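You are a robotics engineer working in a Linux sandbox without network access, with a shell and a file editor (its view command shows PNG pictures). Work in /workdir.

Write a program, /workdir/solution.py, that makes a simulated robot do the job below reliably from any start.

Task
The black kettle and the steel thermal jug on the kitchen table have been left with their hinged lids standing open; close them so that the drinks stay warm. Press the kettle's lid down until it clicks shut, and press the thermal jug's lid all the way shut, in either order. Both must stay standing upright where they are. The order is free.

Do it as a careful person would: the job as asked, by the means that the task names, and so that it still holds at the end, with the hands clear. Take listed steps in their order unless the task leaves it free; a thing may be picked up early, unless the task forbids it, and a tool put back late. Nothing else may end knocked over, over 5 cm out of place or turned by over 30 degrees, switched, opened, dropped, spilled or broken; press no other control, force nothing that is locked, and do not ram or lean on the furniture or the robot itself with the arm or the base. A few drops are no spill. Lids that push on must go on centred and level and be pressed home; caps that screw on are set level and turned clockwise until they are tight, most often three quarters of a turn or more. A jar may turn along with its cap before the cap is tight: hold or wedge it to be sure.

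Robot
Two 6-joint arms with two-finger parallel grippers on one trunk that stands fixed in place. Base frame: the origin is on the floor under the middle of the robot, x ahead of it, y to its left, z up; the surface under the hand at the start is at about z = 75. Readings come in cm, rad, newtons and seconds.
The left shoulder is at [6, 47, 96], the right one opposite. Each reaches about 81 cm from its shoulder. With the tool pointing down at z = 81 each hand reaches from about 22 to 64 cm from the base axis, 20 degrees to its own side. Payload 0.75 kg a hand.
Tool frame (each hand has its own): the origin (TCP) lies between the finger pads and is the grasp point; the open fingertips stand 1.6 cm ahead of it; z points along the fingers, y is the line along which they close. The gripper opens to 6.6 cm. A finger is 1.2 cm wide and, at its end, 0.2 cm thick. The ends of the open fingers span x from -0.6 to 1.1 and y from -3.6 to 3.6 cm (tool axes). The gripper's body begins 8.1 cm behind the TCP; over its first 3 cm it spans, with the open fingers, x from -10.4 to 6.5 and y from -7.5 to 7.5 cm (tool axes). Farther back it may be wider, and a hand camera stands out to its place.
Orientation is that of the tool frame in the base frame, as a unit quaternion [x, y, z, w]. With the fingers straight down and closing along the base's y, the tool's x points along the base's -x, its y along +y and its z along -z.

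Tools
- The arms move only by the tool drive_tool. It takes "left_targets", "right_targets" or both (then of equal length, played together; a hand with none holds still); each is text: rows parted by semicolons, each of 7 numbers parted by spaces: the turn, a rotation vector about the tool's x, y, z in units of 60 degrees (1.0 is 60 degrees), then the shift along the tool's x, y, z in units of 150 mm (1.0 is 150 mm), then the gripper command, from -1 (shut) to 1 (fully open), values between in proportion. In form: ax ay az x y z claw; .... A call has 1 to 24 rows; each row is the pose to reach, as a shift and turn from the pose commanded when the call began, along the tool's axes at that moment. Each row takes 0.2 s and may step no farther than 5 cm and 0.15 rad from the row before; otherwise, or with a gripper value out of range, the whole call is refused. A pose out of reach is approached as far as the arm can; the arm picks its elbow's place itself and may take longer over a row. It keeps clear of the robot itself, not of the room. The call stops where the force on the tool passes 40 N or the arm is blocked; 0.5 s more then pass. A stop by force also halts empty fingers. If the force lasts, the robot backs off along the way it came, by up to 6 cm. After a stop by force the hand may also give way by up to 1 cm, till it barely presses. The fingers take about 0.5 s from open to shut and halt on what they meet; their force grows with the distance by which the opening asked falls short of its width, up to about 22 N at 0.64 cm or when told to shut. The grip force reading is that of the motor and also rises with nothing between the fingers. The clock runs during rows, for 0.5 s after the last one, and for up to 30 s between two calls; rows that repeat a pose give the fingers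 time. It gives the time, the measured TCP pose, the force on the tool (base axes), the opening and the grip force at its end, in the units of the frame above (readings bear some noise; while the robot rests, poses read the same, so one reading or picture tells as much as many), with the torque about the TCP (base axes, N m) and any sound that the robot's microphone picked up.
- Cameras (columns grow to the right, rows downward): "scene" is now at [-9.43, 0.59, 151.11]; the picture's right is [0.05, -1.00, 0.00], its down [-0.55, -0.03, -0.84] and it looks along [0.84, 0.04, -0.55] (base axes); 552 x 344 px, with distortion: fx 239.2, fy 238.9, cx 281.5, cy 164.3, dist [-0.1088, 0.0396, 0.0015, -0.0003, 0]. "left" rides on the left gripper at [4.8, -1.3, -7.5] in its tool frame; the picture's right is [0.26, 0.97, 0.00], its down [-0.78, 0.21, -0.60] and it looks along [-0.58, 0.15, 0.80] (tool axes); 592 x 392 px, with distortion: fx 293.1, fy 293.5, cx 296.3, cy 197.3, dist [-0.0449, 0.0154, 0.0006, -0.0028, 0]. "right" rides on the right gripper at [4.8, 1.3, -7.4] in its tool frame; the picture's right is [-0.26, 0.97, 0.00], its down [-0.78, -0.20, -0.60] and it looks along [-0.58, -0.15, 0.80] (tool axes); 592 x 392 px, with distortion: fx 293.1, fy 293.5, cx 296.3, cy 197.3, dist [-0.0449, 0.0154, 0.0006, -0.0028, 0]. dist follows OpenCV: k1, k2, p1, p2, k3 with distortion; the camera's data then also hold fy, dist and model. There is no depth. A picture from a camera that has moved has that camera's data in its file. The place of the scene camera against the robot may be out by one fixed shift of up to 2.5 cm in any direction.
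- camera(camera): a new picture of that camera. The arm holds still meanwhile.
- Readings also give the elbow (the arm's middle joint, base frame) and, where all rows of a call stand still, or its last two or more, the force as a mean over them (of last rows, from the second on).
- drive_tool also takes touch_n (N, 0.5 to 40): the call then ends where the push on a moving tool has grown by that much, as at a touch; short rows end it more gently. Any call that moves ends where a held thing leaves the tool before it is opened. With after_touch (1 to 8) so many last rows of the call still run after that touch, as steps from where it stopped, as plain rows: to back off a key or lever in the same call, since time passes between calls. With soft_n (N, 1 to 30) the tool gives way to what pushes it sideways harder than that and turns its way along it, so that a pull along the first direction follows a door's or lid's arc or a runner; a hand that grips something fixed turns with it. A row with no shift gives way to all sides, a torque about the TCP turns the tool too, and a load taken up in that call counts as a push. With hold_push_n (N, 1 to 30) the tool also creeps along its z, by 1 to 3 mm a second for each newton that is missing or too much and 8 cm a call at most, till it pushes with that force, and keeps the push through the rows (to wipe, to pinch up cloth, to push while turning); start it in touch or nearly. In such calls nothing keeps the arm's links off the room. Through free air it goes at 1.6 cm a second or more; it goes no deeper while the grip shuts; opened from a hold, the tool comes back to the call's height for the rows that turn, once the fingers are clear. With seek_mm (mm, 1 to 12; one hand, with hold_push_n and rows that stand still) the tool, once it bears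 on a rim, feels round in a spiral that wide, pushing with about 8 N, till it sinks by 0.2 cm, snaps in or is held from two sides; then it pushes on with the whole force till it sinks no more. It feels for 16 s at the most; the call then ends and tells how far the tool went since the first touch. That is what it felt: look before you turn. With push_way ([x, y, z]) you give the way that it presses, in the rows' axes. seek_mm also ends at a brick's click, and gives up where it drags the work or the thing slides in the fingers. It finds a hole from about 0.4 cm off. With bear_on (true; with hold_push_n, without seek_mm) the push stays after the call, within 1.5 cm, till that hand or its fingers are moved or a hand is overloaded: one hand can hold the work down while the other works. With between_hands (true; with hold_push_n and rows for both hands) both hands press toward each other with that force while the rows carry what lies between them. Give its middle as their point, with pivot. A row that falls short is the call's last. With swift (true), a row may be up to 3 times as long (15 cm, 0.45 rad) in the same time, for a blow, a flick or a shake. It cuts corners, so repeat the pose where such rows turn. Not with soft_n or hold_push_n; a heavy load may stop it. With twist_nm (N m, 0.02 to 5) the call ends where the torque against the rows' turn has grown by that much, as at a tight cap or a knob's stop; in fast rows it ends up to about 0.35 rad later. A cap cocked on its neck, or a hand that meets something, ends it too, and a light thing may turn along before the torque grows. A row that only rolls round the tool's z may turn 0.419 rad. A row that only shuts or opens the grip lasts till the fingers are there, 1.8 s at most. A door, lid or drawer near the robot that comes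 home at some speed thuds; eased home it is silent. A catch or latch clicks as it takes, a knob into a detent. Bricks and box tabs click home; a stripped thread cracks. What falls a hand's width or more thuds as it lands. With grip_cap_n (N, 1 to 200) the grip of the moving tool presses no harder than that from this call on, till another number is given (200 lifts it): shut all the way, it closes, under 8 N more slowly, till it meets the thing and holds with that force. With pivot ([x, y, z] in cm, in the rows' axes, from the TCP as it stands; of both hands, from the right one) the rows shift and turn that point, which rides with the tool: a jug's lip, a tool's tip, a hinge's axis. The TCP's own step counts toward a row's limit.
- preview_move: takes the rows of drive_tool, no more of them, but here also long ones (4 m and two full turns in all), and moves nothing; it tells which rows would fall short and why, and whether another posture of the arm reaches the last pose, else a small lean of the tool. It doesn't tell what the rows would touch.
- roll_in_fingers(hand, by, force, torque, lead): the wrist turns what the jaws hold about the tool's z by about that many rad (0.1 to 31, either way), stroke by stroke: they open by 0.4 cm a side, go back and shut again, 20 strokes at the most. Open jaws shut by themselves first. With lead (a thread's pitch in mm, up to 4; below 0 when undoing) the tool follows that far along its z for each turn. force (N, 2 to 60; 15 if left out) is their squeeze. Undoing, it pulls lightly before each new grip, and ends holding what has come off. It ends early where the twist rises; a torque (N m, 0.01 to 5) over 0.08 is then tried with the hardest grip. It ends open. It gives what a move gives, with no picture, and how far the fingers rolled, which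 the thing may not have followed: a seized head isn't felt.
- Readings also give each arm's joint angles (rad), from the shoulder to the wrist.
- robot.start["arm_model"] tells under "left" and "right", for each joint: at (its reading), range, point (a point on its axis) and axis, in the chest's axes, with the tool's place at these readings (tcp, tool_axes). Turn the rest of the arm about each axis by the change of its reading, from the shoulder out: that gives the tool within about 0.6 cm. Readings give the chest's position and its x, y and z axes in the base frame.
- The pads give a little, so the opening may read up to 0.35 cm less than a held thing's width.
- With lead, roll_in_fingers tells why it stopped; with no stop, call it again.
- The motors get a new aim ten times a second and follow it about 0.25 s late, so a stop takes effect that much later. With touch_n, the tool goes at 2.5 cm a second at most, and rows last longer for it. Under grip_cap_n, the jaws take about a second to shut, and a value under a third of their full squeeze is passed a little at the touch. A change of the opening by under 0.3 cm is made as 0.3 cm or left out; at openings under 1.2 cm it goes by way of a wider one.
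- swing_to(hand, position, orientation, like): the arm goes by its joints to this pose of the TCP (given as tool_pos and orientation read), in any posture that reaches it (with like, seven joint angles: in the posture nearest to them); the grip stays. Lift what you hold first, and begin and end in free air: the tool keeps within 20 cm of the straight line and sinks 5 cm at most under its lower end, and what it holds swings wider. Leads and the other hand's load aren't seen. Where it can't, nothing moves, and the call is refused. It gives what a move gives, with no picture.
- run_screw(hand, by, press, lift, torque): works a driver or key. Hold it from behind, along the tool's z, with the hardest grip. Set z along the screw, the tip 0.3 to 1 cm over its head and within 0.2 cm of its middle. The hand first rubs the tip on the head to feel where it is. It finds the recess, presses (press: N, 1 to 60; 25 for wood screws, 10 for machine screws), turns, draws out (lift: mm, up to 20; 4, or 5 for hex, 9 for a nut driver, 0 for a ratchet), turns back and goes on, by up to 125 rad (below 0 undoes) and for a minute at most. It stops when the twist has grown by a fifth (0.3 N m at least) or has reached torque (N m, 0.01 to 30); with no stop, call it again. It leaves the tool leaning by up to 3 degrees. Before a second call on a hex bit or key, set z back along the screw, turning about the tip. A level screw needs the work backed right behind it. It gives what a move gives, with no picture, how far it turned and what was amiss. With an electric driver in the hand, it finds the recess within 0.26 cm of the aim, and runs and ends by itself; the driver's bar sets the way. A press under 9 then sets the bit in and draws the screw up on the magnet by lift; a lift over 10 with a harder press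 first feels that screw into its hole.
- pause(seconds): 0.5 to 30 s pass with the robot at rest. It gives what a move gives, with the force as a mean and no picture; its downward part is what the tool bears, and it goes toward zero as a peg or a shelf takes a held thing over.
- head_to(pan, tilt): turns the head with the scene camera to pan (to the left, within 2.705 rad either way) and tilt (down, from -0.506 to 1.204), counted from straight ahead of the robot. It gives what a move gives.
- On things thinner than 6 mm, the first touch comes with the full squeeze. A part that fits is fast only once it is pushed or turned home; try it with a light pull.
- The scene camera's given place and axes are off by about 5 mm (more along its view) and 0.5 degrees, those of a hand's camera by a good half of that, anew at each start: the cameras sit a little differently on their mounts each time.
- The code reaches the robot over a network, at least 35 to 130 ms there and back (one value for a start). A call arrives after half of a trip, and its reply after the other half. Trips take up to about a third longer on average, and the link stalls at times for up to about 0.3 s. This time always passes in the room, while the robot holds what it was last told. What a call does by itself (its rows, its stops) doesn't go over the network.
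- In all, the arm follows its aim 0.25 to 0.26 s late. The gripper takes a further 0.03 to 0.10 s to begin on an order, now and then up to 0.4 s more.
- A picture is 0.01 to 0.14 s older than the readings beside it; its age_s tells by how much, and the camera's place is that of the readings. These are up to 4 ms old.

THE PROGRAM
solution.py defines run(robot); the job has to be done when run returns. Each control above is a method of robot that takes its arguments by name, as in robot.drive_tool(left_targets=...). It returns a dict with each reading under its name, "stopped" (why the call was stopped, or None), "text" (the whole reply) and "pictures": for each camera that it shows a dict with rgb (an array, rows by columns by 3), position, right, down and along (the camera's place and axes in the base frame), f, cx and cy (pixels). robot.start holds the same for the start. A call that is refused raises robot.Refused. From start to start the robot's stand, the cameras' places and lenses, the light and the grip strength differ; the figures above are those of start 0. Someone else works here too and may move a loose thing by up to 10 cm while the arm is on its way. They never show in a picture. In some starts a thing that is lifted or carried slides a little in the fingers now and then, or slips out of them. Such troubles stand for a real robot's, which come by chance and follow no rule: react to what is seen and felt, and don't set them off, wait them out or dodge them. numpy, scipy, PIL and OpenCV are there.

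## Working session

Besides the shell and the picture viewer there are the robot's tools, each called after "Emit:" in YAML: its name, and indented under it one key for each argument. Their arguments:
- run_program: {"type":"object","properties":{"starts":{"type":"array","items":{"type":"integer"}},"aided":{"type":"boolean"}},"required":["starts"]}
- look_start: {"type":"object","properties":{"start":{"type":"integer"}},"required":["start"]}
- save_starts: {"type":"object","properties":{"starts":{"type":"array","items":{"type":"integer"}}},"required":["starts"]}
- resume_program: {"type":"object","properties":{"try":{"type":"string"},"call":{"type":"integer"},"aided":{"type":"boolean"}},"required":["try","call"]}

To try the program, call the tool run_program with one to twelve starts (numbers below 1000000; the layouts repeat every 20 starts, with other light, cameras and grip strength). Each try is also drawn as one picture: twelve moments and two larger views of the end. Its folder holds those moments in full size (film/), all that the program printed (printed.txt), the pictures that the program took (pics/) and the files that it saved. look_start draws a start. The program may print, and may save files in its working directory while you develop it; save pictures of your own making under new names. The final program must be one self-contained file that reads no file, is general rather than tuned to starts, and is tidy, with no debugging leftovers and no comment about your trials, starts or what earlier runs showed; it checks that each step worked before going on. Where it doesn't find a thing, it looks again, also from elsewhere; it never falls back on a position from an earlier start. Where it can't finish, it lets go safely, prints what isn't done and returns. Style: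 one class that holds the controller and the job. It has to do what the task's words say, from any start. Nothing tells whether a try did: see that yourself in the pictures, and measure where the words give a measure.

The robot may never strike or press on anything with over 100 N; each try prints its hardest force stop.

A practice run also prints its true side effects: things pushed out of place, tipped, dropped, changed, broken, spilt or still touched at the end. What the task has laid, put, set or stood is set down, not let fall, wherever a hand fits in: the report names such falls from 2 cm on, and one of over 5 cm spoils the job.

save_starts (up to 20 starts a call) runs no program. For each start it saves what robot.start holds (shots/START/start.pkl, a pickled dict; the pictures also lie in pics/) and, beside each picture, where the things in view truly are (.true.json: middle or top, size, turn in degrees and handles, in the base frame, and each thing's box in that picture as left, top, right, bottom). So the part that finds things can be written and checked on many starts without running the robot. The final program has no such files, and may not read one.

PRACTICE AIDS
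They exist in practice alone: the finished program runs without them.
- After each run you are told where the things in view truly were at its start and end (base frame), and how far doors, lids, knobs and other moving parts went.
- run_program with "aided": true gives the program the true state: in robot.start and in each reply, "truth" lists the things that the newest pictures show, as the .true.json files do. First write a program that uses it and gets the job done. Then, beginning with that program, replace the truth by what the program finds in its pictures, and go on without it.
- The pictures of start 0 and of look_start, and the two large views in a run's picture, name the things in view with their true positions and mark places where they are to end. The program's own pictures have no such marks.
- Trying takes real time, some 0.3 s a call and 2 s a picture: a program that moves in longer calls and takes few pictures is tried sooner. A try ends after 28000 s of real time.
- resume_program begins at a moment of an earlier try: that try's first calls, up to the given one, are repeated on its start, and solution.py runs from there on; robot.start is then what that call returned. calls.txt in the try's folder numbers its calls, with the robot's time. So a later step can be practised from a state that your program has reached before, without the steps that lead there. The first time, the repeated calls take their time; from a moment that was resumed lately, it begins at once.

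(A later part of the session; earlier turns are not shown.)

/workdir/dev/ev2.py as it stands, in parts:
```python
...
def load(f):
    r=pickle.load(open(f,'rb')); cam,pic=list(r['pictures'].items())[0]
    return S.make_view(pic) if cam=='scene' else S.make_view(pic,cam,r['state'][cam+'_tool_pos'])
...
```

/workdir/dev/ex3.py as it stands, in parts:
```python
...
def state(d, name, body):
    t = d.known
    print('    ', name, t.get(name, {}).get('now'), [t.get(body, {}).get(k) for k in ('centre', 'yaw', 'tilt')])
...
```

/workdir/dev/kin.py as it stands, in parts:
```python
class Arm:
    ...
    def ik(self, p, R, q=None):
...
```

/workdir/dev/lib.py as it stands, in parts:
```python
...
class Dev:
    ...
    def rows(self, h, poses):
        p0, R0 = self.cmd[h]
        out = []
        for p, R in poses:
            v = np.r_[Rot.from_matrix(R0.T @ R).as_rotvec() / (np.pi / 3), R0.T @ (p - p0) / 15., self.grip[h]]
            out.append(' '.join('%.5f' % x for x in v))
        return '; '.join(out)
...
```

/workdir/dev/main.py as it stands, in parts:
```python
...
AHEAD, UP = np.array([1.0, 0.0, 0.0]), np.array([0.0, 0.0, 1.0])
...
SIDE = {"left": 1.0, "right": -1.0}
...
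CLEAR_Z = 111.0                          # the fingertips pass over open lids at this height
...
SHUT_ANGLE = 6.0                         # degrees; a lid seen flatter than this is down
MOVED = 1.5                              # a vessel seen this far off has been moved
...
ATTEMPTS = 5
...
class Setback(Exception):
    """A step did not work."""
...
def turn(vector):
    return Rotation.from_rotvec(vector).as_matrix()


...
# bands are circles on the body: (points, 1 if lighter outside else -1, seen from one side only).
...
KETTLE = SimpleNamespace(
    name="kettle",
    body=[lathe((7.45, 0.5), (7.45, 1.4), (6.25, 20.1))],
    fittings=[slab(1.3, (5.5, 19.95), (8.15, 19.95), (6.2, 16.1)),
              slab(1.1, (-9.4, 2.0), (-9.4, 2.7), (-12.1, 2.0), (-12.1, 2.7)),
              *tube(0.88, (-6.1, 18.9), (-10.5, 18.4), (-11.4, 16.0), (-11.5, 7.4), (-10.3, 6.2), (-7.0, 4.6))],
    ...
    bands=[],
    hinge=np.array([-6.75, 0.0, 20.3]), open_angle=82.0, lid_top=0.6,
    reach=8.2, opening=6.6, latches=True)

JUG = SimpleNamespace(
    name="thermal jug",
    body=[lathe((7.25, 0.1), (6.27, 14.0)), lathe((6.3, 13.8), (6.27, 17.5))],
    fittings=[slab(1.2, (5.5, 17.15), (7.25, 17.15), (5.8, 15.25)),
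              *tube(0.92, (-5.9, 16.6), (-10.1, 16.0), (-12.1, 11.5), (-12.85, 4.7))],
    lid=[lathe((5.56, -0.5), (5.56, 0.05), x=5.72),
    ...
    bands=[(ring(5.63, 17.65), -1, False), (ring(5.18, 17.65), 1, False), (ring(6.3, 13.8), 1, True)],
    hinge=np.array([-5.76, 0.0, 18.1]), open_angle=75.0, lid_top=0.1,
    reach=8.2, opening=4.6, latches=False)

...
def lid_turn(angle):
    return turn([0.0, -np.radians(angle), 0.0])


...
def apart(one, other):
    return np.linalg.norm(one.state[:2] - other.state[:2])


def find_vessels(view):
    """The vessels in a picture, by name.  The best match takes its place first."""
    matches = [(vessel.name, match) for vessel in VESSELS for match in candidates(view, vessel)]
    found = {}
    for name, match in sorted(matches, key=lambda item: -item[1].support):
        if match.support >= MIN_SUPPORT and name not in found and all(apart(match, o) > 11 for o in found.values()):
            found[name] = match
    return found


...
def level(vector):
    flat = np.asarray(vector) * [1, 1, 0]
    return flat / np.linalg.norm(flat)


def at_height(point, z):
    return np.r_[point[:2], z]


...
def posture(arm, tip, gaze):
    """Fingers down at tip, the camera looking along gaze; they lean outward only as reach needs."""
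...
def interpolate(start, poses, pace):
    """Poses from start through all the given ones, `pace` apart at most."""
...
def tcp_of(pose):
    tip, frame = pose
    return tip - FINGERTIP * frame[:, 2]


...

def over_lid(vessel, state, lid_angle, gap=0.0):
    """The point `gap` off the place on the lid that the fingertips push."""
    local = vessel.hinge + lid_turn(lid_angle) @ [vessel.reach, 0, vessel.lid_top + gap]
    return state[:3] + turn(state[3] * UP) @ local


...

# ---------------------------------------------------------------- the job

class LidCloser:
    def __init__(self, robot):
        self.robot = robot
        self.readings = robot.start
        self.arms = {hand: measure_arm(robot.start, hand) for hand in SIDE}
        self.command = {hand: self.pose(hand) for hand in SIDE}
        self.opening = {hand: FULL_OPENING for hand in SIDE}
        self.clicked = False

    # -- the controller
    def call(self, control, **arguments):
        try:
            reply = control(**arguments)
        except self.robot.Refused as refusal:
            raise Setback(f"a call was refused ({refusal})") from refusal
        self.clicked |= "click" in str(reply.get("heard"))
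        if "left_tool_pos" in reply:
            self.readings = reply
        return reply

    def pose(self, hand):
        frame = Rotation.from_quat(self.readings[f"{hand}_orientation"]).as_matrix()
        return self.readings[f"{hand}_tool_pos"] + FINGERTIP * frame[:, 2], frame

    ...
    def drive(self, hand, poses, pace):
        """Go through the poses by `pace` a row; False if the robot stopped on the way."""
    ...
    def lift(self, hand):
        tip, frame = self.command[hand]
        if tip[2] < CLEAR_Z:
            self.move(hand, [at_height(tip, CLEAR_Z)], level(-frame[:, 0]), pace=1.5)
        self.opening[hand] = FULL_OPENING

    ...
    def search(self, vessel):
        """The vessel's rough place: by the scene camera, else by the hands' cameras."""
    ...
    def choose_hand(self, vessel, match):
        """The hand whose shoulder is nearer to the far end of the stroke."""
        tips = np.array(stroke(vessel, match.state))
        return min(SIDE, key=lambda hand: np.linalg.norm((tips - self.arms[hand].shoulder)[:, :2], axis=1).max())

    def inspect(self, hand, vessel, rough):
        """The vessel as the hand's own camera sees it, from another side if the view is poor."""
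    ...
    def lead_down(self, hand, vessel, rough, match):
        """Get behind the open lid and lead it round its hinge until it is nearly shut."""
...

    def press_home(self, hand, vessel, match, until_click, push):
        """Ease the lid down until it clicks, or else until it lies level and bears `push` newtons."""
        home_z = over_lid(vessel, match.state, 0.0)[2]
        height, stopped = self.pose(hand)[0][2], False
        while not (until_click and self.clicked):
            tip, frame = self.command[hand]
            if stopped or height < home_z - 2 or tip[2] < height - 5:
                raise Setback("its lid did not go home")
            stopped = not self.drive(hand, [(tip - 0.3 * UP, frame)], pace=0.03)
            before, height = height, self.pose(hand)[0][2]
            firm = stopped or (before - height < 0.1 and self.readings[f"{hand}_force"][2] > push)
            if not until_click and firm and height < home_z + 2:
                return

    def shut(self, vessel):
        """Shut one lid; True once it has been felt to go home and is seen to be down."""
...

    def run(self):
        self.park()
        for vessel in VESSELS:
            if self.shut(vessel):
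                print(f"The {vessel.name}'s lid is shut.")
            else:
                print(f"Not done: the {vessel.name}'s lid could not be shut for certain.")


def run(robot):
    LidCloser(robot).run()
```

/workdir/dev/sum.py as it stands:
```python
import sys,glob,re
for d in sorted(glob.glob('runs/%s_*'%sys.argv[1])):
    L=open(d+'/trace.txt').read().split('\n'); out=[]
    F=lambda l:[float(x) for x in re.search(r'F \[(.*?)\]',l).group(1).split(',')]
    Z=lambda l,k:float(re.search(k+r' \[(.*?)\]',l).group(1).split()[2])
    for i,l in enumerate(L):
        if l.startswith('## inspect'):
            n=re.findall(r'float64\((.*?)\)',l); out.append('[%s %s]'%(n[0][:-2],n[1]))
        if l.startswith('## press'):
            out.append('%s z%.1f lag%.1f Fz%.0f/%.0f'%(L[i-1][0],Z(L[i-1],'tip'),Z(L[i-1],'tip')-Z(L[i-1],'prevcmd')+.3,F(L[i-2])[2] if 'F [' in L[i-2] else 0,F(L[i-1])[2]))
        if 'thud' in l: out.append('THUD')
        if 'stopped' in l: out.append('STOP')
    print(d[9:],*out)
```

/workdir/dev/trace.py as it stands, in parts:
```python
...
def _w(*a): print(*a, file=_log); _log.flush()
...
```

```bash
cd /workdir && python3 - <<'E'
s=open('dev/main.py').read()
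s=s.replace("    reach=8.2, opening=6.6","    opening=6.6").replace("    reach=8.2, opening=4.6","    opening=4.6")
s=s.replace("lid_top=0.6,\n    opening=6.6,","lid_top=0.6, opening=6.6,").replace("lid_top=0.1,\n    opening=4.6,","lid_top=0.1, opening=4.6,")
s=s.replace("# The fingertips meet the lid `reach` from the hinge and `opening` apart.","# The fingertips press `opening` apart, on either side of the lid's knob or hole.")
a=s.index("def over_lid"); b=s.index("# ---------------------------------------------------------------- the job")
s=s[:a]+'''def over_lid(vessel, state, lid_angle, lever, gap):
    """The point `gap` off the lid's top, `lever` from the hinge."""
    local = vessel.hinge + lid_turn(lid_angle) @ [lever, 0, vessel.lid_top + gap]
    return state[:3] + turn(state[3] * UP) @ local


def stroke(vessel, state):
    """The fingertips' way: down behind the open lid, up to it, and round until it is nearly shut."""
    behind = over_lid(vessel, state, vessel.open_angle, LEVER[0], gap=5.0)
    arc = [over_lid(vessel, state, angle, lever, gap=0.4)
           for angle, lever in zip(np.linspace(vessel.open_angle, 14, 9), np.linspace(*LEVER, 9))]
    return [at_height(behind, CLEAR_Z), behind] + arc


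'''+s[b:]
s=s.replace("home_z = over_lid(vessel, match.state, 0.0)[2]","home_z = match.state[2] + vessel.hinge[2] + vessel.lid_top")
s=s.replace("FIRM_PUSH = ","LEVER = (8.0, 9.0)                       # from the hinge to the fingertips, as a stroke begins and ends\nFIRM_PUSH = ",1)
s=s.replace("key=lambda item: -item[1].support)","key=lambda item: -item[1].merit)")
open('dev/main.py','w').write(s)
E
cat > dev/kcheck.py <<'E'
import sys,pickle,numpy as np; sys.path.insert(0,'dev'); import main as S
from scipy.spatial.transform import Rotation as Rot
from types import SimpleNamespace as N
exec(open('dev/kin.py').read())
st=pickle.load(open('shots/0/start.pkl','rb')); J=S.LidCloser(N(start=st)); A={h:Arm(st,h) for h in S.SIDE}
rng=np.random.default_rng(1); rows=[]
box=np.array([[x,y,-8.1-1.6] for x in np.linspace(-10.4,6.5,9) for y in np.linspace(-7.5,7.5,9)])
for k in range(160):
    v,y0,yaw=((S.KETTLE,-9.45,-90),(S.JUG,13,-108))[k%2]
    a=rng.uniform(0,6.3); r=10*(k>5); s=np.r_[39.7+r*np.cos(a),y0-5*((k//2)%3)+r*np.sin(a),75,np.radians(yaw+(k>5)*rng.uniform(-30,30)),0,0,0]
    h=J.choose_hand(v,N(state=s)); arm=J.arms[h]; tips=S.stroke(v,s); sp=S.turn(s[3]*S.UP)@S.AHEAD
    g=sp if sp@(tips[0]-arm.shoulder)>0 else -sp; top=s[:3]+v.hinge[2]*S.UP; lg=S.level(top-arm.shoulder)
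    try:
        look=S.posture(arm,S.at_height(top-12*lg,max(top[2]+17,111)),lg)
        P=[S.posture(arm,t,g) for t in tips+[tips[-1]-3*S.UP,S.at_height(tips[-1],111)]]
    except S.Setback as e: print(v.name,s[:2],e); continue
    park=S.posture(arm,S.PARK*[1,S.SIDE[h],1],S.AHEAD); q=None; worst=[0,9,9]
    for p in S.interpolate(park,[look]+P+[look,park],3):
        q,e,m=A[h].ik(S.tcp_of(p),p[1],q); worst=[max(worst[0],e),min(worst[1],m),min(worst[2],q[2])]
    lid=np.vstack([x@S.lid_turn(v.open_angle).T+v.hinge for x in v.lid])@S.turn(s[3]*S.UP).T+s[:3]
    gap=min((np.linalg.norm((p[0]+box@p[1].T)[:,None]-lid,axis=2).min()) for p in S.interpolate(P[0],P[1:3],1))
    lean=[np.degrees(np.arccos(min(1,-P[i][1][2,2]))) for i in (0,1,-3,-1)]
    rows.append([k%2,h=='left',*s[:2],*worst,gap,*lean])
R=np.array(rows); np.set_printoptions(precision=2,suppress=True,linewidth=150)
print('jug left x y ikerr margin elbow gap leans'); print(R[:6]); print(R.min(0)); print(R.max(0)); print(R[np.argsort(R[:,7])[:3]]); print(R[np.argsort(-R[:,10])[:3]])
E
OMP_NUM_THREADS=1 python3 dev/kcheck.py
```

```text
jug left x y ikerr margin elbow gap leans
[[  0.     0.    39.7   -9.45   0.     0.33   0.83   5.    34.    24.5    0.    12.  ]
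 [  1.     1.    39.7   13.     0.02   0.27   0.83   6.68   0.5    0.     0.    12.  ]
 [  0.     0.    39.7  -14.45   0.02   0.33   0.84   6.05  25.5   15.     0.     3.5 ]
 [  1.     1.    39.7    8.     0.02   0.36   0.83   6.68   8.5    0.     0.    20.5 ]
 [  0.     0.    39.7  -19.45   0.     0.31   0.84   7.24  17.     5.5    0.     0.  ]
 [  1.     1.    39.7    3.     0.02   0.29   0.83   6.75  16.     2.     9.5   29.5 ]]
[  0.     0.    29.71 -29.45   0.     0.23   0.8    2.86   0.     0.     0.     0.  ]
[ 1.    1.   49.7  22.99  0.02  0.36  1.2   7.3  58.   49.   36.5  51.5 ]
[[ 0.    0.   49.28 -6.59  0.01  0.36  0.83  2.86 58.   49.   14.   31.  ]
 [ 0.    0.   49.47 -7.33  0.01  0.36  0.83  2.94 57.   48.   13.   30.  ]
 [ 0.    0.   49.7  -9.52  0.01  0.34  0.83  3.18 52.5  43.5  10.   27.5 ]]
[[ 0.    1.   47.55 -3.26  0.02  0.36  0.83  6.71 27.   16.5  36.5  51.  ]
 [ 1.    1.   46.94 -3.9   0.02  0.36  0.83  6.73 38.5  27.   34.5  51.5 ]
 [ 0.    1.   47.06 -2.68  0.02  0.36  0.83  6.17 30.5  20.5  33.5  48.5 ]]
```

```bash
cd /workdir && cat > dev/t_shove.py <<'E'

def _shove(self, hand, xy, way, far):
    self.park(); way = level(way); out = level(way + level(np.r_[xy, 0] - self.arms[hand].shoulder))
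    R = turn(np.radians(50) * np.cross(out, UP)) @ np.column_stack([-out, np.cross(UP, out), -UP])
    p = np.r_[xy, 82.] - 11 * way; self.opening[hand] = 1.5
    self.drive(hand, [(at_height(p, 110), R), (p, R)], 2); self.drive(hand, [(p + (3.7 + far) * way, R)], .4)
    self.drive(hand, [(p, R)], 1); self.drive(hand, [(at_height(p, 110), R)], 2); self.park(); _w('@@ shoved')
_in, _ld = LidCloser.inspect, LidCloser.lead_down
_done = set()
def _inspect(self, hand, vessel, rough):
    if vessel is KETTLE and 'k' not in _done: _done.add('k'); _shove(self, 'right', rough.state[:2], [1, 0, 0], 8)
    return _in(self, hand, vessel, rough)
def _lead(self, hand, vessel, rough, match):
    if vessel is JUG and 'j' not in _done: _done.add('j'); _shove(self, 'left', match.state[:2], [1, -.1, 0], 6)
    return _ld(self, hand, vessel, rough, match)
LidCloser.inspect, LidCloser.lead_down = _inspect, _lead
E
cat dev/main.py dev/trace.py dev/t_shove.py > solution.py
```

```text
(no output)
```

Emit:
run_program:
  starts: [23,24]
  aided: true

```text
start 23: the program ran to its end; ended at 213 s after 78 calls; force stops 1, the hardest at 40 N; side effects: kettle was pushed out of place; picture: runs/010_start23/film.png
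truly, at the start (base frame, cm): kettle lid middle [39.5, -3.5, 101.5], turned to 81.9 degrees (shut 0.0, open 82.0); jug lid middle [41.4, 17.3, 97.1], turned to 75.0 degrees (shut 0.0, open 75.0); kettle middle [39.5, -6.7, 85.2], turned 90.0 degrees; thermal jug middle [41.1, 16.3, 84.0], turned 72.0 degrees; kettle switch middle [39.5, 1.4, 77.3], turned to 0.0 degrees (shut 0.0, open 14.0)
truly, at the end (base frame, cm): kettle lid middle [48.0, -6.6, 95.3], turned to -0.0 degrees (shut 0.0, open 82.0); jug lid middle [44.9, 14.3, 92.9], turned to -0.0 degrees (shut 0.0, open 75.0); thermal jug middle [45.2, 16.1, 84.0], turned 79.0 degrees
truly, parts that move: kettle lid turns from 0 (shut) to 82 (open) degrees: 81.9 at the start, -0 to 81.9 on the way, -0 at the end; jug lid turns from 0 (shut) to 75 (open) degrees: 75 at the start, -0 to 75 on the way, -0 at the end; kettle switch turns from 0 (shut) to 14 (open) degrees: 0 at the start, 0 to 0 on the way, 0 at the end
The kettle: it has been moved.
The kettle's lid is shut.
The thermal jug: it has been moved.
The thermal jug's lid is shut.

start 24: the program ran to its end; ended at 224 s after 85 calls; force stops 0; side effects: kettle was pushed out of place; thermal jug was pushed out of place; picture: runs/010_start24/film.png
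truly, at the start (base frame, cm): kettle lid middle [39.5, -13.5, 101.5], turned to 81.9 degrees (shut 0.0, open 82.0); jug lid middle [41.4, 7.3, 97.1], turned to 75.0 degrees (shut 0.0, open 75.0); kettle middle [39.5, -16.7, 85.2], turned 90.0 degrees; thermal jug middle [41.1, 6.3, 84.0], turned 72.0 degrees; kettle switch middle [39.5, -8.6, 77.3], turned to 0.0 degrees (shut 0.0, open 14.0)
truly, at the end (base frame, cm): kettle lid middle [45.2, -17.8, 95.3], turned to -0.0 degrees (shut 0.0, open 82.0); jug lid middle [46.6, 2.7, 92.9], turned to -0.0 degrees (shut 0.0, open 75.0); kettle middle [45.1, -15.6, 85.1], turned 94.0 degrees
truly, parts that move: kettle lid turns from 0 (shut) to 82 (open) degrees: 81.9 at the start, -0 to 81.9 on the way, -0 at the end; jug lid turns from 0 (shut) to 75 (open) degrees: 75 at the start, -0 to 75 on the way, -0 at the end; kettle switch turns from 0 (shut) to 14 (open) degrees: 0 at the start, 0 to 0 on the way, 0 at the end
The kettle: it has been moved.
The kettle's lid is shut.
The thermal jug: it has been moved.
The thermal jug's lid is shut.
```

```bash
cd /workdir && python3 dev/sum.py 010; grep -h -B2 stopped runs/010_start23/trace.txt | cut -c1-170; sed -n '1,80p' dev/main.py
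```

```text
start23 [0 0.5] [82 0.7] r z97.0 lag0.4 Fz-1/14 [1 0.68] [75 0.7] [75 0.74] STOP l z93.6 lag0.4 Fz4/-1 [2 0.68]
start24 [0 0.54] [82 0.82] r z96.1 lag0.8 Fz15/13 [0 0.78] [75 0.64] [75 0.62] l z94.2 lag1.6 Fz11/17 [2 0.55]
l t 197.2 n 10 prevcmd [43.98  9.89 94.08] tip [44.    9.86 93.92] lean 0 el 0.929 F [0.1, 1.2, 1.5]  
l t 199.9 n 10 prevcmd [43.98  9.89 93.78] tip [43.96  9.84 93.58] lean 0 el 0.941 F [5.1, -5.4, 4.5]  
l t 202.8 n 10 prevcmd [43.98  9.89 93.48] tip [44.09  9.82 93.58] lean 0 el 0.942 F [-3.6, 4.0, -1.3]  stopped in row 10 (left hand): the force on the tool passed its li
"""Shut the hinged lids of the kettle and of the thermal jug.

Each vessel is found by matching the outline of a simple solid model to the edges in a
picture: roughly with the scene camera, then closely with the camera of the hand that will
do the work.  That hand leads the lid round its hinge with two fingertips and presses it home.

Lengths are in cm.  A vessel's own frame stands on the table under its axis, with x toward
the spout; the hinge lies on the other side, along y.
"""
from types import SimpleNamespace

import cv2
import numpy as np
from scipy.ndimage import map_coordinates, maximum_filter
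from scipy.spatial.transform import Rotation

AHEAD, UP = np.array([1.0, 0.0, 0.0]), np.array([0.0, 0.0, 1.0])
TABLE_Z = 75.0
SEARCH_X, SEARCH_Y = (20.0, 80.0), (-50.0, 50.0)
HEAD_POSES = ((0.0, 0.85), (0.35, 0.8), (-0.35, 0.8), (0.0, 0.6))    # pan, tilt
SIDE = {"left": 1.0, "right": -1.0}
PARK = np.array([28.0, 36.0, 112.5])     # of the left fingertips; the right ones mirror it
LOOKOUT = np.array([26.0, 14.0, 114.0])  # likewise, for searching the table with a hand's camera
CLEAR_Z = 111.0                          # the fingertips pass over open lids at this height
FINGERTIP = 1.6                          # ahead of the TCP
FULL_OPENING = 6.6
MAX_ROWS = 24
STRETCH = 0.95                           # share of its length to which an arm is stretched at most
ON_TARGET = 3.5                          # the soft arm rests within this of its command
MIN_SUPPORT = 0.5                        # share of an outline that must lie on edges
SHUT_ANGLE = 6.0                         # degrees; a lid seen flatter than this is down
MOVED = 1.5                              # a vessel seen this far off has been moved
LEVER = (8.0, 9.0)                       # from the hinge to the fingertips, as a stroke begins and ends
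FIRM_PUSH = 10.0                         # newtons, on a lid that has no catch
ATTEMPTS = 5

# The open fingers as the right hand's camera sees them, in units of the focal length.
FINGERS = (((1.1, 0.7), (0.77, 0.7), (0.37, 0.0), (0.27, -0.33), (1.1, -0.22)),
           ((-0.41, 0.7), (-1.1, 0.7), (-1.1, 0.22), (-0.33, -0.18), (-0.26, -0.04)))


class Setback(Exception):
    """A step did not work."""


# ---------------------------------------------------------------- the vessels' shapes

def turn(vector):
    return Rotation.from_rotvec(vector).as_matrix()


def ring(radius, z, x=0.0, count=48):
    angle = np.linspace(0, 2 * np.pi, count, endpoint=False)
    return np.column_stack([x + radius * np.cos(angle), radius * np.sin(angle), np.full(count, z)])


def lathe(*profile, x=0.0, count=48):
    """A round solid from (radius, z) pairs."""
    return np.vstack([ring(radius, z, x, count) for radius, z in profile])


def slab(half_width, *corners):
    """A prism from (x, z) corners."""
    return np.array([[x, side * half_width, z] for x, z in corners for side in (-1, 1)])


def tube(radius, *path):
    """Rounded rods along (x, z) points."""
    ball = lathe(*[(radius * np.cos(a), radius * np.sin(a)) for a in np.linspace(-1.3, 1.3, 5)], count=12)
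    return [np.vstack([ball + [x, 0, z] for x, z in ends]) for ends in zip(path, path[1:])]


# body, fittings and lid are lists of convex solids; the lid's are given shut, from the hinge.
# bands are circles on the body: (points, 1 if lighter outside else -1, seen from one side only).
# The fingertips press `opening` apart, on either side of the lid's knob or hole.
KETTLE = SimpleNamespace(
    name="kettle",
    body=[lathe((7.45, 0.5), (7.45, 1.4), (6.25, 20.1))],
    fittings=[slab(1.3, (5.5, 19.95), (8.15, 19.95), (6.2, 16.1)),
              slab(1.1, (-9.4, 2.0), (-9.4, 2.7), (-12.1, 2.0), (-12.1, 2.7)),
```

View /workdir/runs/010_start23/film.png

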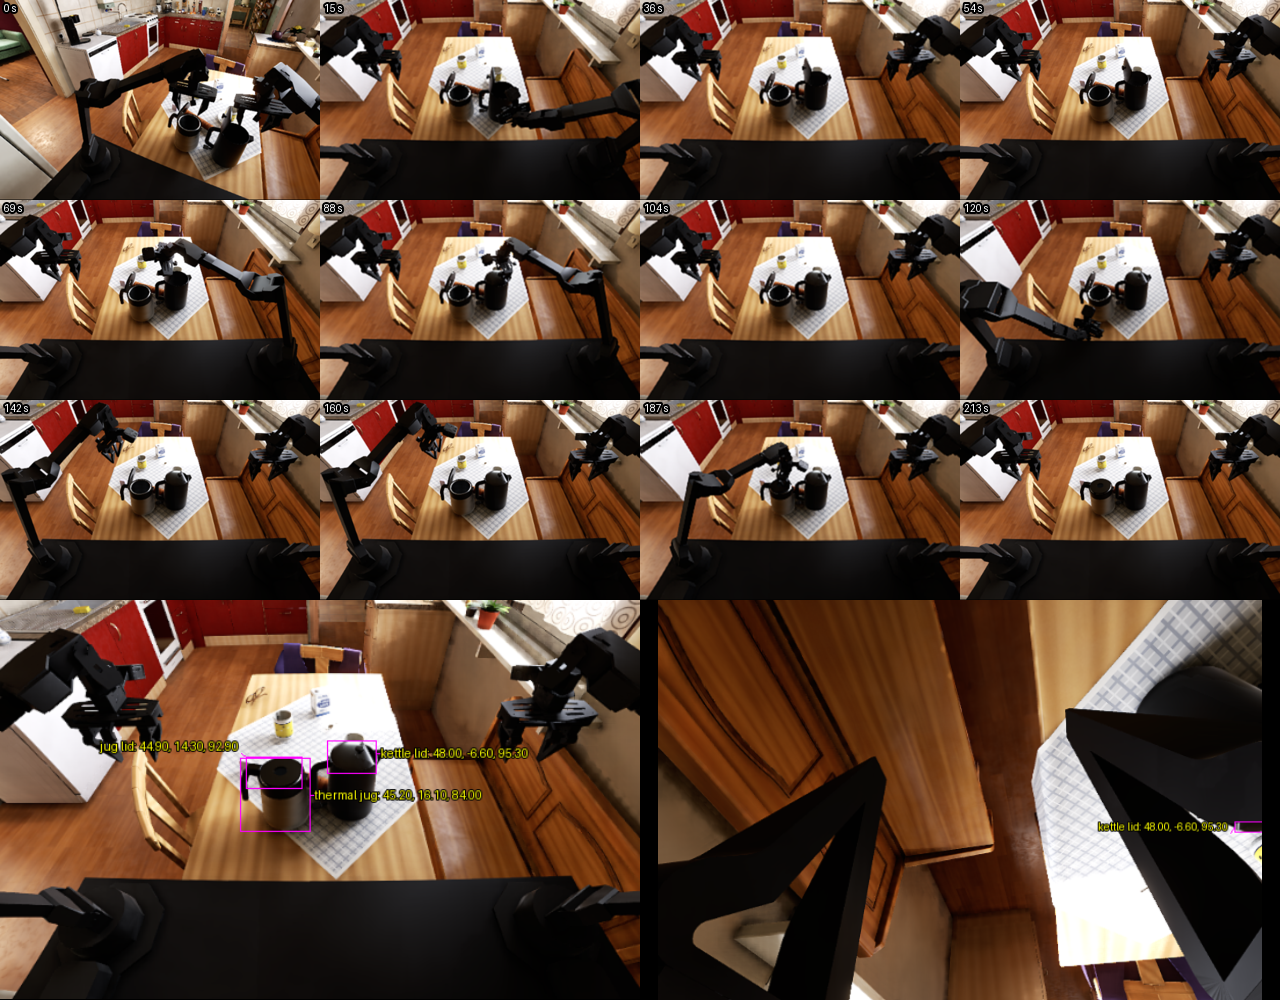

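```bash
cd /workdir && python3 - <<'E'
s=open('dev/main.py').read()
a=s.index("    def press_home"); b=s.index("    def run(self")
s=s[:a]+'''    def press_home(self, hand, vessel, match, push):
        """Ease the lid down until it clicks or, having no catch, lies level and bears `push` newtons."""
        home_z = match.state[2] + vessel.hinge[2] + vessel.lid_top
        height, stopped = self.pose(hand)[0][2], False
        while not self.lid_home:
            tip, frame = self.command[hand]
            if stopped or height < home_z - 2 or tip[2] < height - 5:
                raise Setback("its lid did not go home")
            stopped = not self.drive(hand, [(tip - 0.3 * UP, frame)], pace=0.03)
            before, height = height, self.pose(hand)[0][2]
            firm = stopped or (before - height < 0.1 and self.readings[f"{hand}_force"][2] > push)
            if firm and not vessel.latches and height < home_z + 2:
                self.lid_home = True

    def is_shut(self, match):
        return self.lid_home and match.lid_angle <= SHUT_ANGLE

    def shut(self, vessel):
        """Shut one lid; True once it has been heard or felt to go home and is seen to be down."""
        self.lid_home = False
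        for attempt in range(ATTEMPTS):
            try:
                rough = self.search(vessel)
                hand = self.choose_hand(vessel, rough)
                match = self.inspect(hand, vessel, rough)
                if not self.is_shut(match):
                    self.lid_home = False
                    self.lead_down(hand, vessel, rough, match)
                    self.press_home(hand, vessel, match, FIRM_PUSH + 4 * attempt)
                    self.lift(hand)
                    match = self.inspect(hand, vessel, match)
                if self.is_shut(match):
                    return True
                raise Setback("its lid is not seen to be down")
            except Setback as setback:
                print(f"The {vessel.name}: {setback}.")
            finally:
                self.park()
        return False

'''+s[b:]
s=s.replace('''        self.clicked = False
''','''        self.lid_home = False    # the lid in hand has clicked or come to a firm stop
''').replace("self.clicked |=","self.lid_home |=")
assert 'clicked' not in s.replace('has clicked','')
open('dev/main.py','w').write(s)
E
(cat dev/main.py dev/trace.py; echo "HEAD_POSES = ((1.8, -0.4),)") > solution.py; sed -n '/^# -* reaching/,$p' dev/main.py
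```

```text
# ---------------------------------------------------------------- reaching
# A pose is the place of the fingertips and the tool's axes, as the columns of a matrix.

def level(vector):
    flat = np.asarray(vector) * [1, 1, 0]
    return flat / np.linalg.norm(flat)


def at_height(point, z):
    return np.r_[point[:2], z]


def measure_arm(start, hand):
    """The shoulder's place, the length from there to the wrist, and from there to the fingertips."""
    model = start["arm_model"][hand]
    points = np.array(model["point"])
    shoulder, elbow, wrist = points[[1, 3, 5]]
    return SimpleNamespace(
        shoulder=start["chest position"] + shoulder @ np.array(start["chest axes"]),
        length=np.linalg.norm(elbow - shoulder) + np.linalg.norm(wrist - elbow),
        hand_length=np.linalg.norm(model["tcp"] - wrist) + FINGERTIP)


def posture(arm, tip, gaze):
    """Fingers down at tip, the camera looking along gaze; they lean outward only as reach needs."""
    downward = np.column_stack([-gaze, np.cross(UP, gaze), -UP])
    axis = np.cross(level(tip - arm.shoulder), UP)
    for lean in np.radians(np.arange(0, 65, 0.5)):
        frame = turn(lean * axis) @ downward
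        if np.linalg.norm(tip - arm.hand_length * frame[:, 2] - arm.shoulder) <= STRETCH * arm.length:
            return tip, frame
    raise Setback("a place on the way is out of reach")


def interpolate(start, poses, pace):
    """Poses from start through all the given ones, `pace` apart at most."""
    steps = []
    for (tip, frame), (next_tip, next_frame) in zip([start] + poses, poses):
        swing = Rotation.from_matrix(next_frame @ frame.T).as_rotvec()
        count = int(max(np.linalg.norm(next_tip - tip) / pace, np.linalg.norm(swing) / 0.1)) + 1
        steps += [(tip + share * (next_tip - tip), turn(share * swing) @ frame)
                  for share in np.arange(1, count + 1) / count]
    return steps


def tcp_of(pose):
    tip, frame = pose
    return tip - FINGERTIP * frame[:, 2]


def as_rows(start, poses, opening):
    """drive_tool's text for these poses."""
    rows = [np.r_[Rotation.from_matrix(start[1].T @ pose[1]).as_rotvec() / np.radians(60),
                  start[1].T @ (tcp_of(pose) - tcp_of(start)) / 15, 2 * opening / FULL_OPENING - 1]
            for pose in poses]
    return "; ".join(" ".join(f"{value:.5f}" for value in row) for row in rows)


def over_lid(vessel, state, lid_angle, lever, gap):
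    """The point `gap` off the lid's top, `lever` from the hinge."""
    local = vessel.hinge + lid_turn(lid_angle) @ [lever, 0, vessel.lid_top + gap]
    return state[:3] + turn(state[3] * UP) @ local


def stroke(vessel, state):
    """The fingertips' way: down behind the open lid, up to it, and round until it is nearly shut."""
    behind = over_lid(vessel, state, vessel.open_angle, LEVER[0], gap=5.0)
    arc = [over_lid(vessel, state, angle, lever, gap=0.4)
           for angle, lever in zip(np.linspace(vessel.open_angle, 14, 9), np.linspace(*LEVER, 9))]
    return [at_height(behind, CLEAR_Z), behind] + arc


# ---------------------------------------------------------------- the job

class LidCloser:
    def __init__(self, robot):
        self.robot = robot
        self.readings = robot.start
        self.arms = {hand: measure_arm(robot.start, hand) for hand in SIDE}
        self.command = {hand: self.pose(hand) for hand in SIDE}
        self.opening = {hand: FULL_OPENING for hand in SIDE}
        self.lid_home = False    # the lid in hand has clicked or come to a firm stop

    # -- the controller

    def call(self, control, **arguments):
        try:
            reply = control(**arguments)
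        except self.robot.Refused as refusal:
            raise Setback(f"a call was refused ({refusal})") from refusal
        self.lid_home |= "click" in str(reply.get("heard"))
        if "left_tool_pos" in reply:
            self.readings = reply
        return reply

    def pose(self, hand):
        frame = Rotation.from_quat(self.readings[f"{hand}_orientation"]).as_matrix()
        return self.readings[f"{hand}_tool_pos"] + FINGERTIP * frame[:, 2], frame

    def view(self, camera):
        picture = self.call(self.robot.camera, camera=camera)["pictures"][camera]
        return make_view(picture, camera, tcp_of(self.pose(camera))) if camera in SIDE else make_view(picture)

    def drive(self, hand, poses, pace):
        """Go through the poses by `pace` a row; False if the robot stopped on the way."""
        steps = interpolate(self.command[hand], poses, pace)
        for first in range(0, len(steps), MAX_ROWS):
            batch = steps[first:first + MAX_ROWS]
            rows = as_rows(self.command[hand], batch, self.opening[hand])
            if self.call(self.robot.drive_tool, **{f"{hand}_targets": rows})["stopped"]:
                self.command[hand] = self.pose(hand)
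                return False
            self.command[hand] = batch[-1]
        return True

    def move(self, hand, tips, gaze, pace=2.5):
        """Take the fingertips through these points, and check that they got to the last."""
        if not self.drive(hand, [posture(self.arms[hand], tip, gaze) for tip in tips], pace):
            raise Setback(f"the {hand} hand was stopped on its way")
        if np.linalg.norm(self.pose(hand)[0] - tips[-1]) > ON_TARGET:
            raise Setback(f"the {hand} hand did not get to its place")

    def lift(self, hand):
        tip, frame = self.command[hand]
        if tip[2] < CLEAR_Z:
            self.move(hand, [at_height(tip, CLEAR_Z)], level(-frame[:, 0]), pace=1.5)
        self.opening[hand] = FULL_OPENING

    def park(self):
        """Both hands up and aside, where they leave the scene camera a clear view."""
        for hand, side in SIDE.items():
            place = PARK * [1, side, 1]
            for _ in range(3):
                if np.allclose(self.command[hand][0], place):
                    break
                try:
                    self.lift(hand)
                    self.move(hand, [place], AHEAD)
                except Setback as setback:
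                    print(f"Parking: {setback}.")

    # -- finding

    def search(self, vessel):
        """The vessel's rough place: by the scene camera, else by the hands' cameras."""
        for pan, tilt in HEAD_POSES:
            self.call(self.robot.head_to, pan=pan, tilt=tilt)
            match = find_vessels(self.view("scene")).get(vessel.name)
            if match:
                return match
        for hand, side in SIDE.items():
            self.move(hand, [LOOKOUT * [1, side, 1]], AHEAD)
            match = find_vessels(self.view(hand)).get(vessel.name)
            self.park()
            if match:
                return match
        raise Setback("it is nowhere to be seen")

    def choose_hand(self, vessel, match):
        """The hand whose shoulder is nearer to the far end of the stroke."""
        tips = np.array(stroke(vessel, match.state))
        return min(SIDE, key=lambda hand: np.linalg.norm((tips - self.arms[hand].shoulder)[:, :2], axis=1).max())

    def inspect(self, hand, vessel, rough):
        """The vessel as the hand's own camera sees it, from another side if the view is poor."""
        top = rough.state[:3] + vessel.hinge[2] * UP
        for bearing in (0.0, 0.6, -0.6):
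            gaze = turn(bearing * UP) @ level(top - self.arms[hand].shoulder)
            self.move(hand, [at_height(top - 12 * gaze, max(top[2] + 17, CLEAR_Z))], gaze)
            match = fit_closely(self.view(hand), vessel, rough.state)
            if match.support >= MIN_SUPPORT:
                return match
        raise Setback(f"the {hand} camera does not see it where it was")

    def check_unmoved(self, vessel, rough):
        match = find_vessels(self.view("scene")).get(vessel.name)
        if match and apart(match, rough) > MOVED:
            raise Setback("it has been moved")

    # -- shutting

    def lead_down(self, hand, vessel, rough, match):
        """Get behind the open lid and lead it round its hinge until it is nearly shut."""
        above, behind, *arc = stroke(vessel, match.state)
        spout = turn(match.state[3] * UP) @ AHEAD
        gaze = spout if spout @ (above - self.arms[hand].shoulder) > 0 else -spout
        self.opening[hand] = vessel.opening
        self.move(hand, [above], gaze)
        self.check_unmoved(vessel, rough)
        self.move(hand, [behind], gaze, pace=1.0)
        self.check_unmoved(vessel, rough)
        self.move(hand, arc, gaze, pace=0.5)

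    def press_home(self, hand, vessel, match, push):
        """Ease the lid down until it clicks or, having no catch, lies level and bears `push` newtons."""
        home_z = match.state[2] + vessel.hinge[2] + vessel.lid_top
        height, stopped = self.pose(hand)[0][2], False
        while not self.lid_home:
            tip, frame = self.command[hand]
            if stopped or height < home_z - 2 or tip[2] < height - 5:
                raise Setback("its lid did not go home")
            stopped = not self.drive(hand, [(tip - 0.3 * UP, frame)], pace=0.03)
            before, height = height, self.pose(hand)[0][2]
            firm = stopped or (before - height < 0.1 and self.readings[f"{hand}_force"][2] > push)
            if firm and not vessel.latches and height < home_z + 2:
                self.lid_home = True

    def is_shut(self, match):
        return self.lid_home and match.lid_angle <= SHUT_ANGLE

    def shut(self, vessel):
        """Shut one lid; True once it has been heard or felt to go home and is seen to be down."""
        self.lid_home = False
        for attempt in range(ATTEMPTS):
            try:
                rough = self.search(vessel)
                hand = self.choose_hand(vessel, rough)
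                match = self.inspect(hand, vessel, rough)
                if not self.is_shut(match):
                    self.lid_home = False
                    self.lead_down(hand, vessel, rough, match)
                    self.press_home(hand, vessel, match, FIRM_PUSH + 4 * attempt)
                    self.lift(hand)
                    match = self.inspect(hand, vessel, match)
                if self.is_shut(match):
                    return True
                raise Setback("its lid is not seen to be down")
            except Setback as setback:
                print(f"The {vessel.name}: {setback}.")
            finally:
                self.park()
        return False

    def run(self):
        self.park()
        for vessel in VESSELS:
            if self.shut(vessel):
                print(f"The {vessel.name}'s lid is shut.")
            else:
                print(f"Not done: the {vessel.name}'s lid could not be shut for certain.")


def run(robot):
    LidCloser(robot).run()
```

Emit:
run_program:
  starts: [22,23,24]
  aided: true

```text
start 22: the program ran to its end; ended at 141 s after 58 calls; force stops 0; side effects: none; picture: runs/011_start22/film.png
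truly, at the start (base frame, cm): kettle lid middle [39.5, -8.5, 101.5], turned to 81.9 degrees (shut 0.0, open 82.0); jug lid middle [41.4, 12.3, 97.1], turned to 75.0 degrees (shut 0.0, open 75.0); thermal jug middle [41.1, 11.3, 84.0], turned 72.0 degrees; kettle middle [39.5, -11.7, 85.2], turned 90.0 degrees; kettle switch middle [39.5, -3.6, 77.3], turned to 0.0 degrees (shut 0.0, open 14.0)
truly, at the end (base frame, cm): kettle lid middle [39.6, -13.8, 95.3], turned to -0.0 degrees (shut 0.0, open 82.0); jug lid middle [40.5, 9.5, 92.9], turned to -0.0 degrees (shut 0.0, open 75.0); kettle middle [39.6, -11.7, 85.2], turned 90.0 degrees; thermal jug middle [41.1, 11.3, 84.0], turned 72.0 degrees
truly, parts that move: kettle lid turns from 0 (shut) to 82 (open) degrees: 81.9 at the start, -0 to 81.9 on the way, -0 at the end; jug lid turns from 0 (shut) to 75 (open) degrees: 75 at the start, -0 to 75 on the way, -0 at the end; kettle switch turns from 0 (shut) to 14 (open) degrees: 0 at the start, 0 to 0 on the way, 0 at the end
The kettle's lid is shut.
The thermal jug's lid is shut.

start 23: the program ran to its end; ended at 145 s after 57 calls; force stops 1, the hardest at 40 N; side effects: none; picture: runs/011_start23/film.png
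truly, at the start (base frame, cm): kettle lid middle [39.5, -3.5, 101.5], turned to 81.9 degrees (shut 0.0, open 82.0); jug lid middle [41.4, 17.3, 97.1], turned to 75.0 degrees (shut 0.0, open 75.0); kettle middle [39.5, -6.7, 85.2], turned 90.0 degrees; thermal jug middle [41.1, 16.3, 84.0], turned 72.0 degrees; kettle switch middle [39.5, 1.4, 77.3], turned to 0.0 degrees (shut 0.0, open 14.0)
truly, at the end (base frame, cm): kettle lid middle [39.5, -8.8, 95.3], turned to -0.0 degrees (shut 0.0, open 82.0); jug lid middle [40.6, 14.5, 92.9], turned to -0.0 degrees (shut 0.0, open 75.0); thermal jug middle [41.1, 16.3, 84.0], turned 73.0 degrees; kettle middle [39.6, -6.7, 85.2], turned 90.0 degrees
truly, parts that move: kettle lid turns from 0 (shut) to 82 (open) degrees: 81.9 at the start, -0 to 81.9 on the way, -0 at the end; jug lid turns from 0 (shut) to 75 (open) degrees: 75 at the start, -0 to 75 on the way, -0 at the end; kettle switch turns from 0 (shut) to 14 (open) degrees: 0 at the start, 0 to 0 on the way, 0 at the end
The kettle's lid is shut.
The thermal jug's lid is shut.

start 24: the program ran to its end; ended at 147 s after 60 calls; force stops 0; side effects: none; picture: runs/011_start24/film.png
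truly, at the start (base frame, cm): kettle lid middle [39.5, -13.5, 101.5], turned to 81.9 degrees (shut 0.0, open 82.0); jug lid middle [41.4, 7.3, 97.1], turned to 75.0 degrees (shut 0.0, open 75.0); kettle middle [39.5, -16.7, 85.2], turned 90.0 degrees; thermal jug middle [41.1, 6.3, 84.0], turned 72.0 degrees; kettle switch middle [39.5, -8.6, 77.3], turned to 0.0 degrees (shut 0.0, open 14.0)
truly, at the end (base frame, cm): kettle lid middle [39.5, -18.8, 95.3], turned to -0.0 degrees (shut 0.0, open 82.0); jug lid middle [40.5, 4.5, 92.9], turned to -0.0 degrees (shut 0.0, open 75.0); kettle middle [39.6, -16.7, 85.2], turned 90.0 degrees
truly, parts that move: kettle lid turns from 0 (shut) to 82 (open) degrees: 81.9 at the start, -0 to 81.9 on the way, -0 at the end; jug lid turns from 0 (shut) to 75 (open) degrees: 75 at the start, -0 to 75 on the way, -0 at the end; kettle switch turns from 0 (shut) to 14 (open) degrees: 0 at the start, 0 to 0 on the way, 0 at the end
The kettle's lid is shut.
The thermal jug's lid is shut.
```

```bash
cd /workdir && cp dev/main.py solution.py && python3 -m pyflakes solution.py 2>&1 | head; awk 'length>120' solution.py | wc -l; wc -l solution.py; grep -n -E "open\(|pickle|truth" solution.py; md5sum solution.py
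```

```text
python3.13: No module named pyflakes
0
567 solution.py
94404c4c2cc3d74256596d7a9b52164f  solution.py
```

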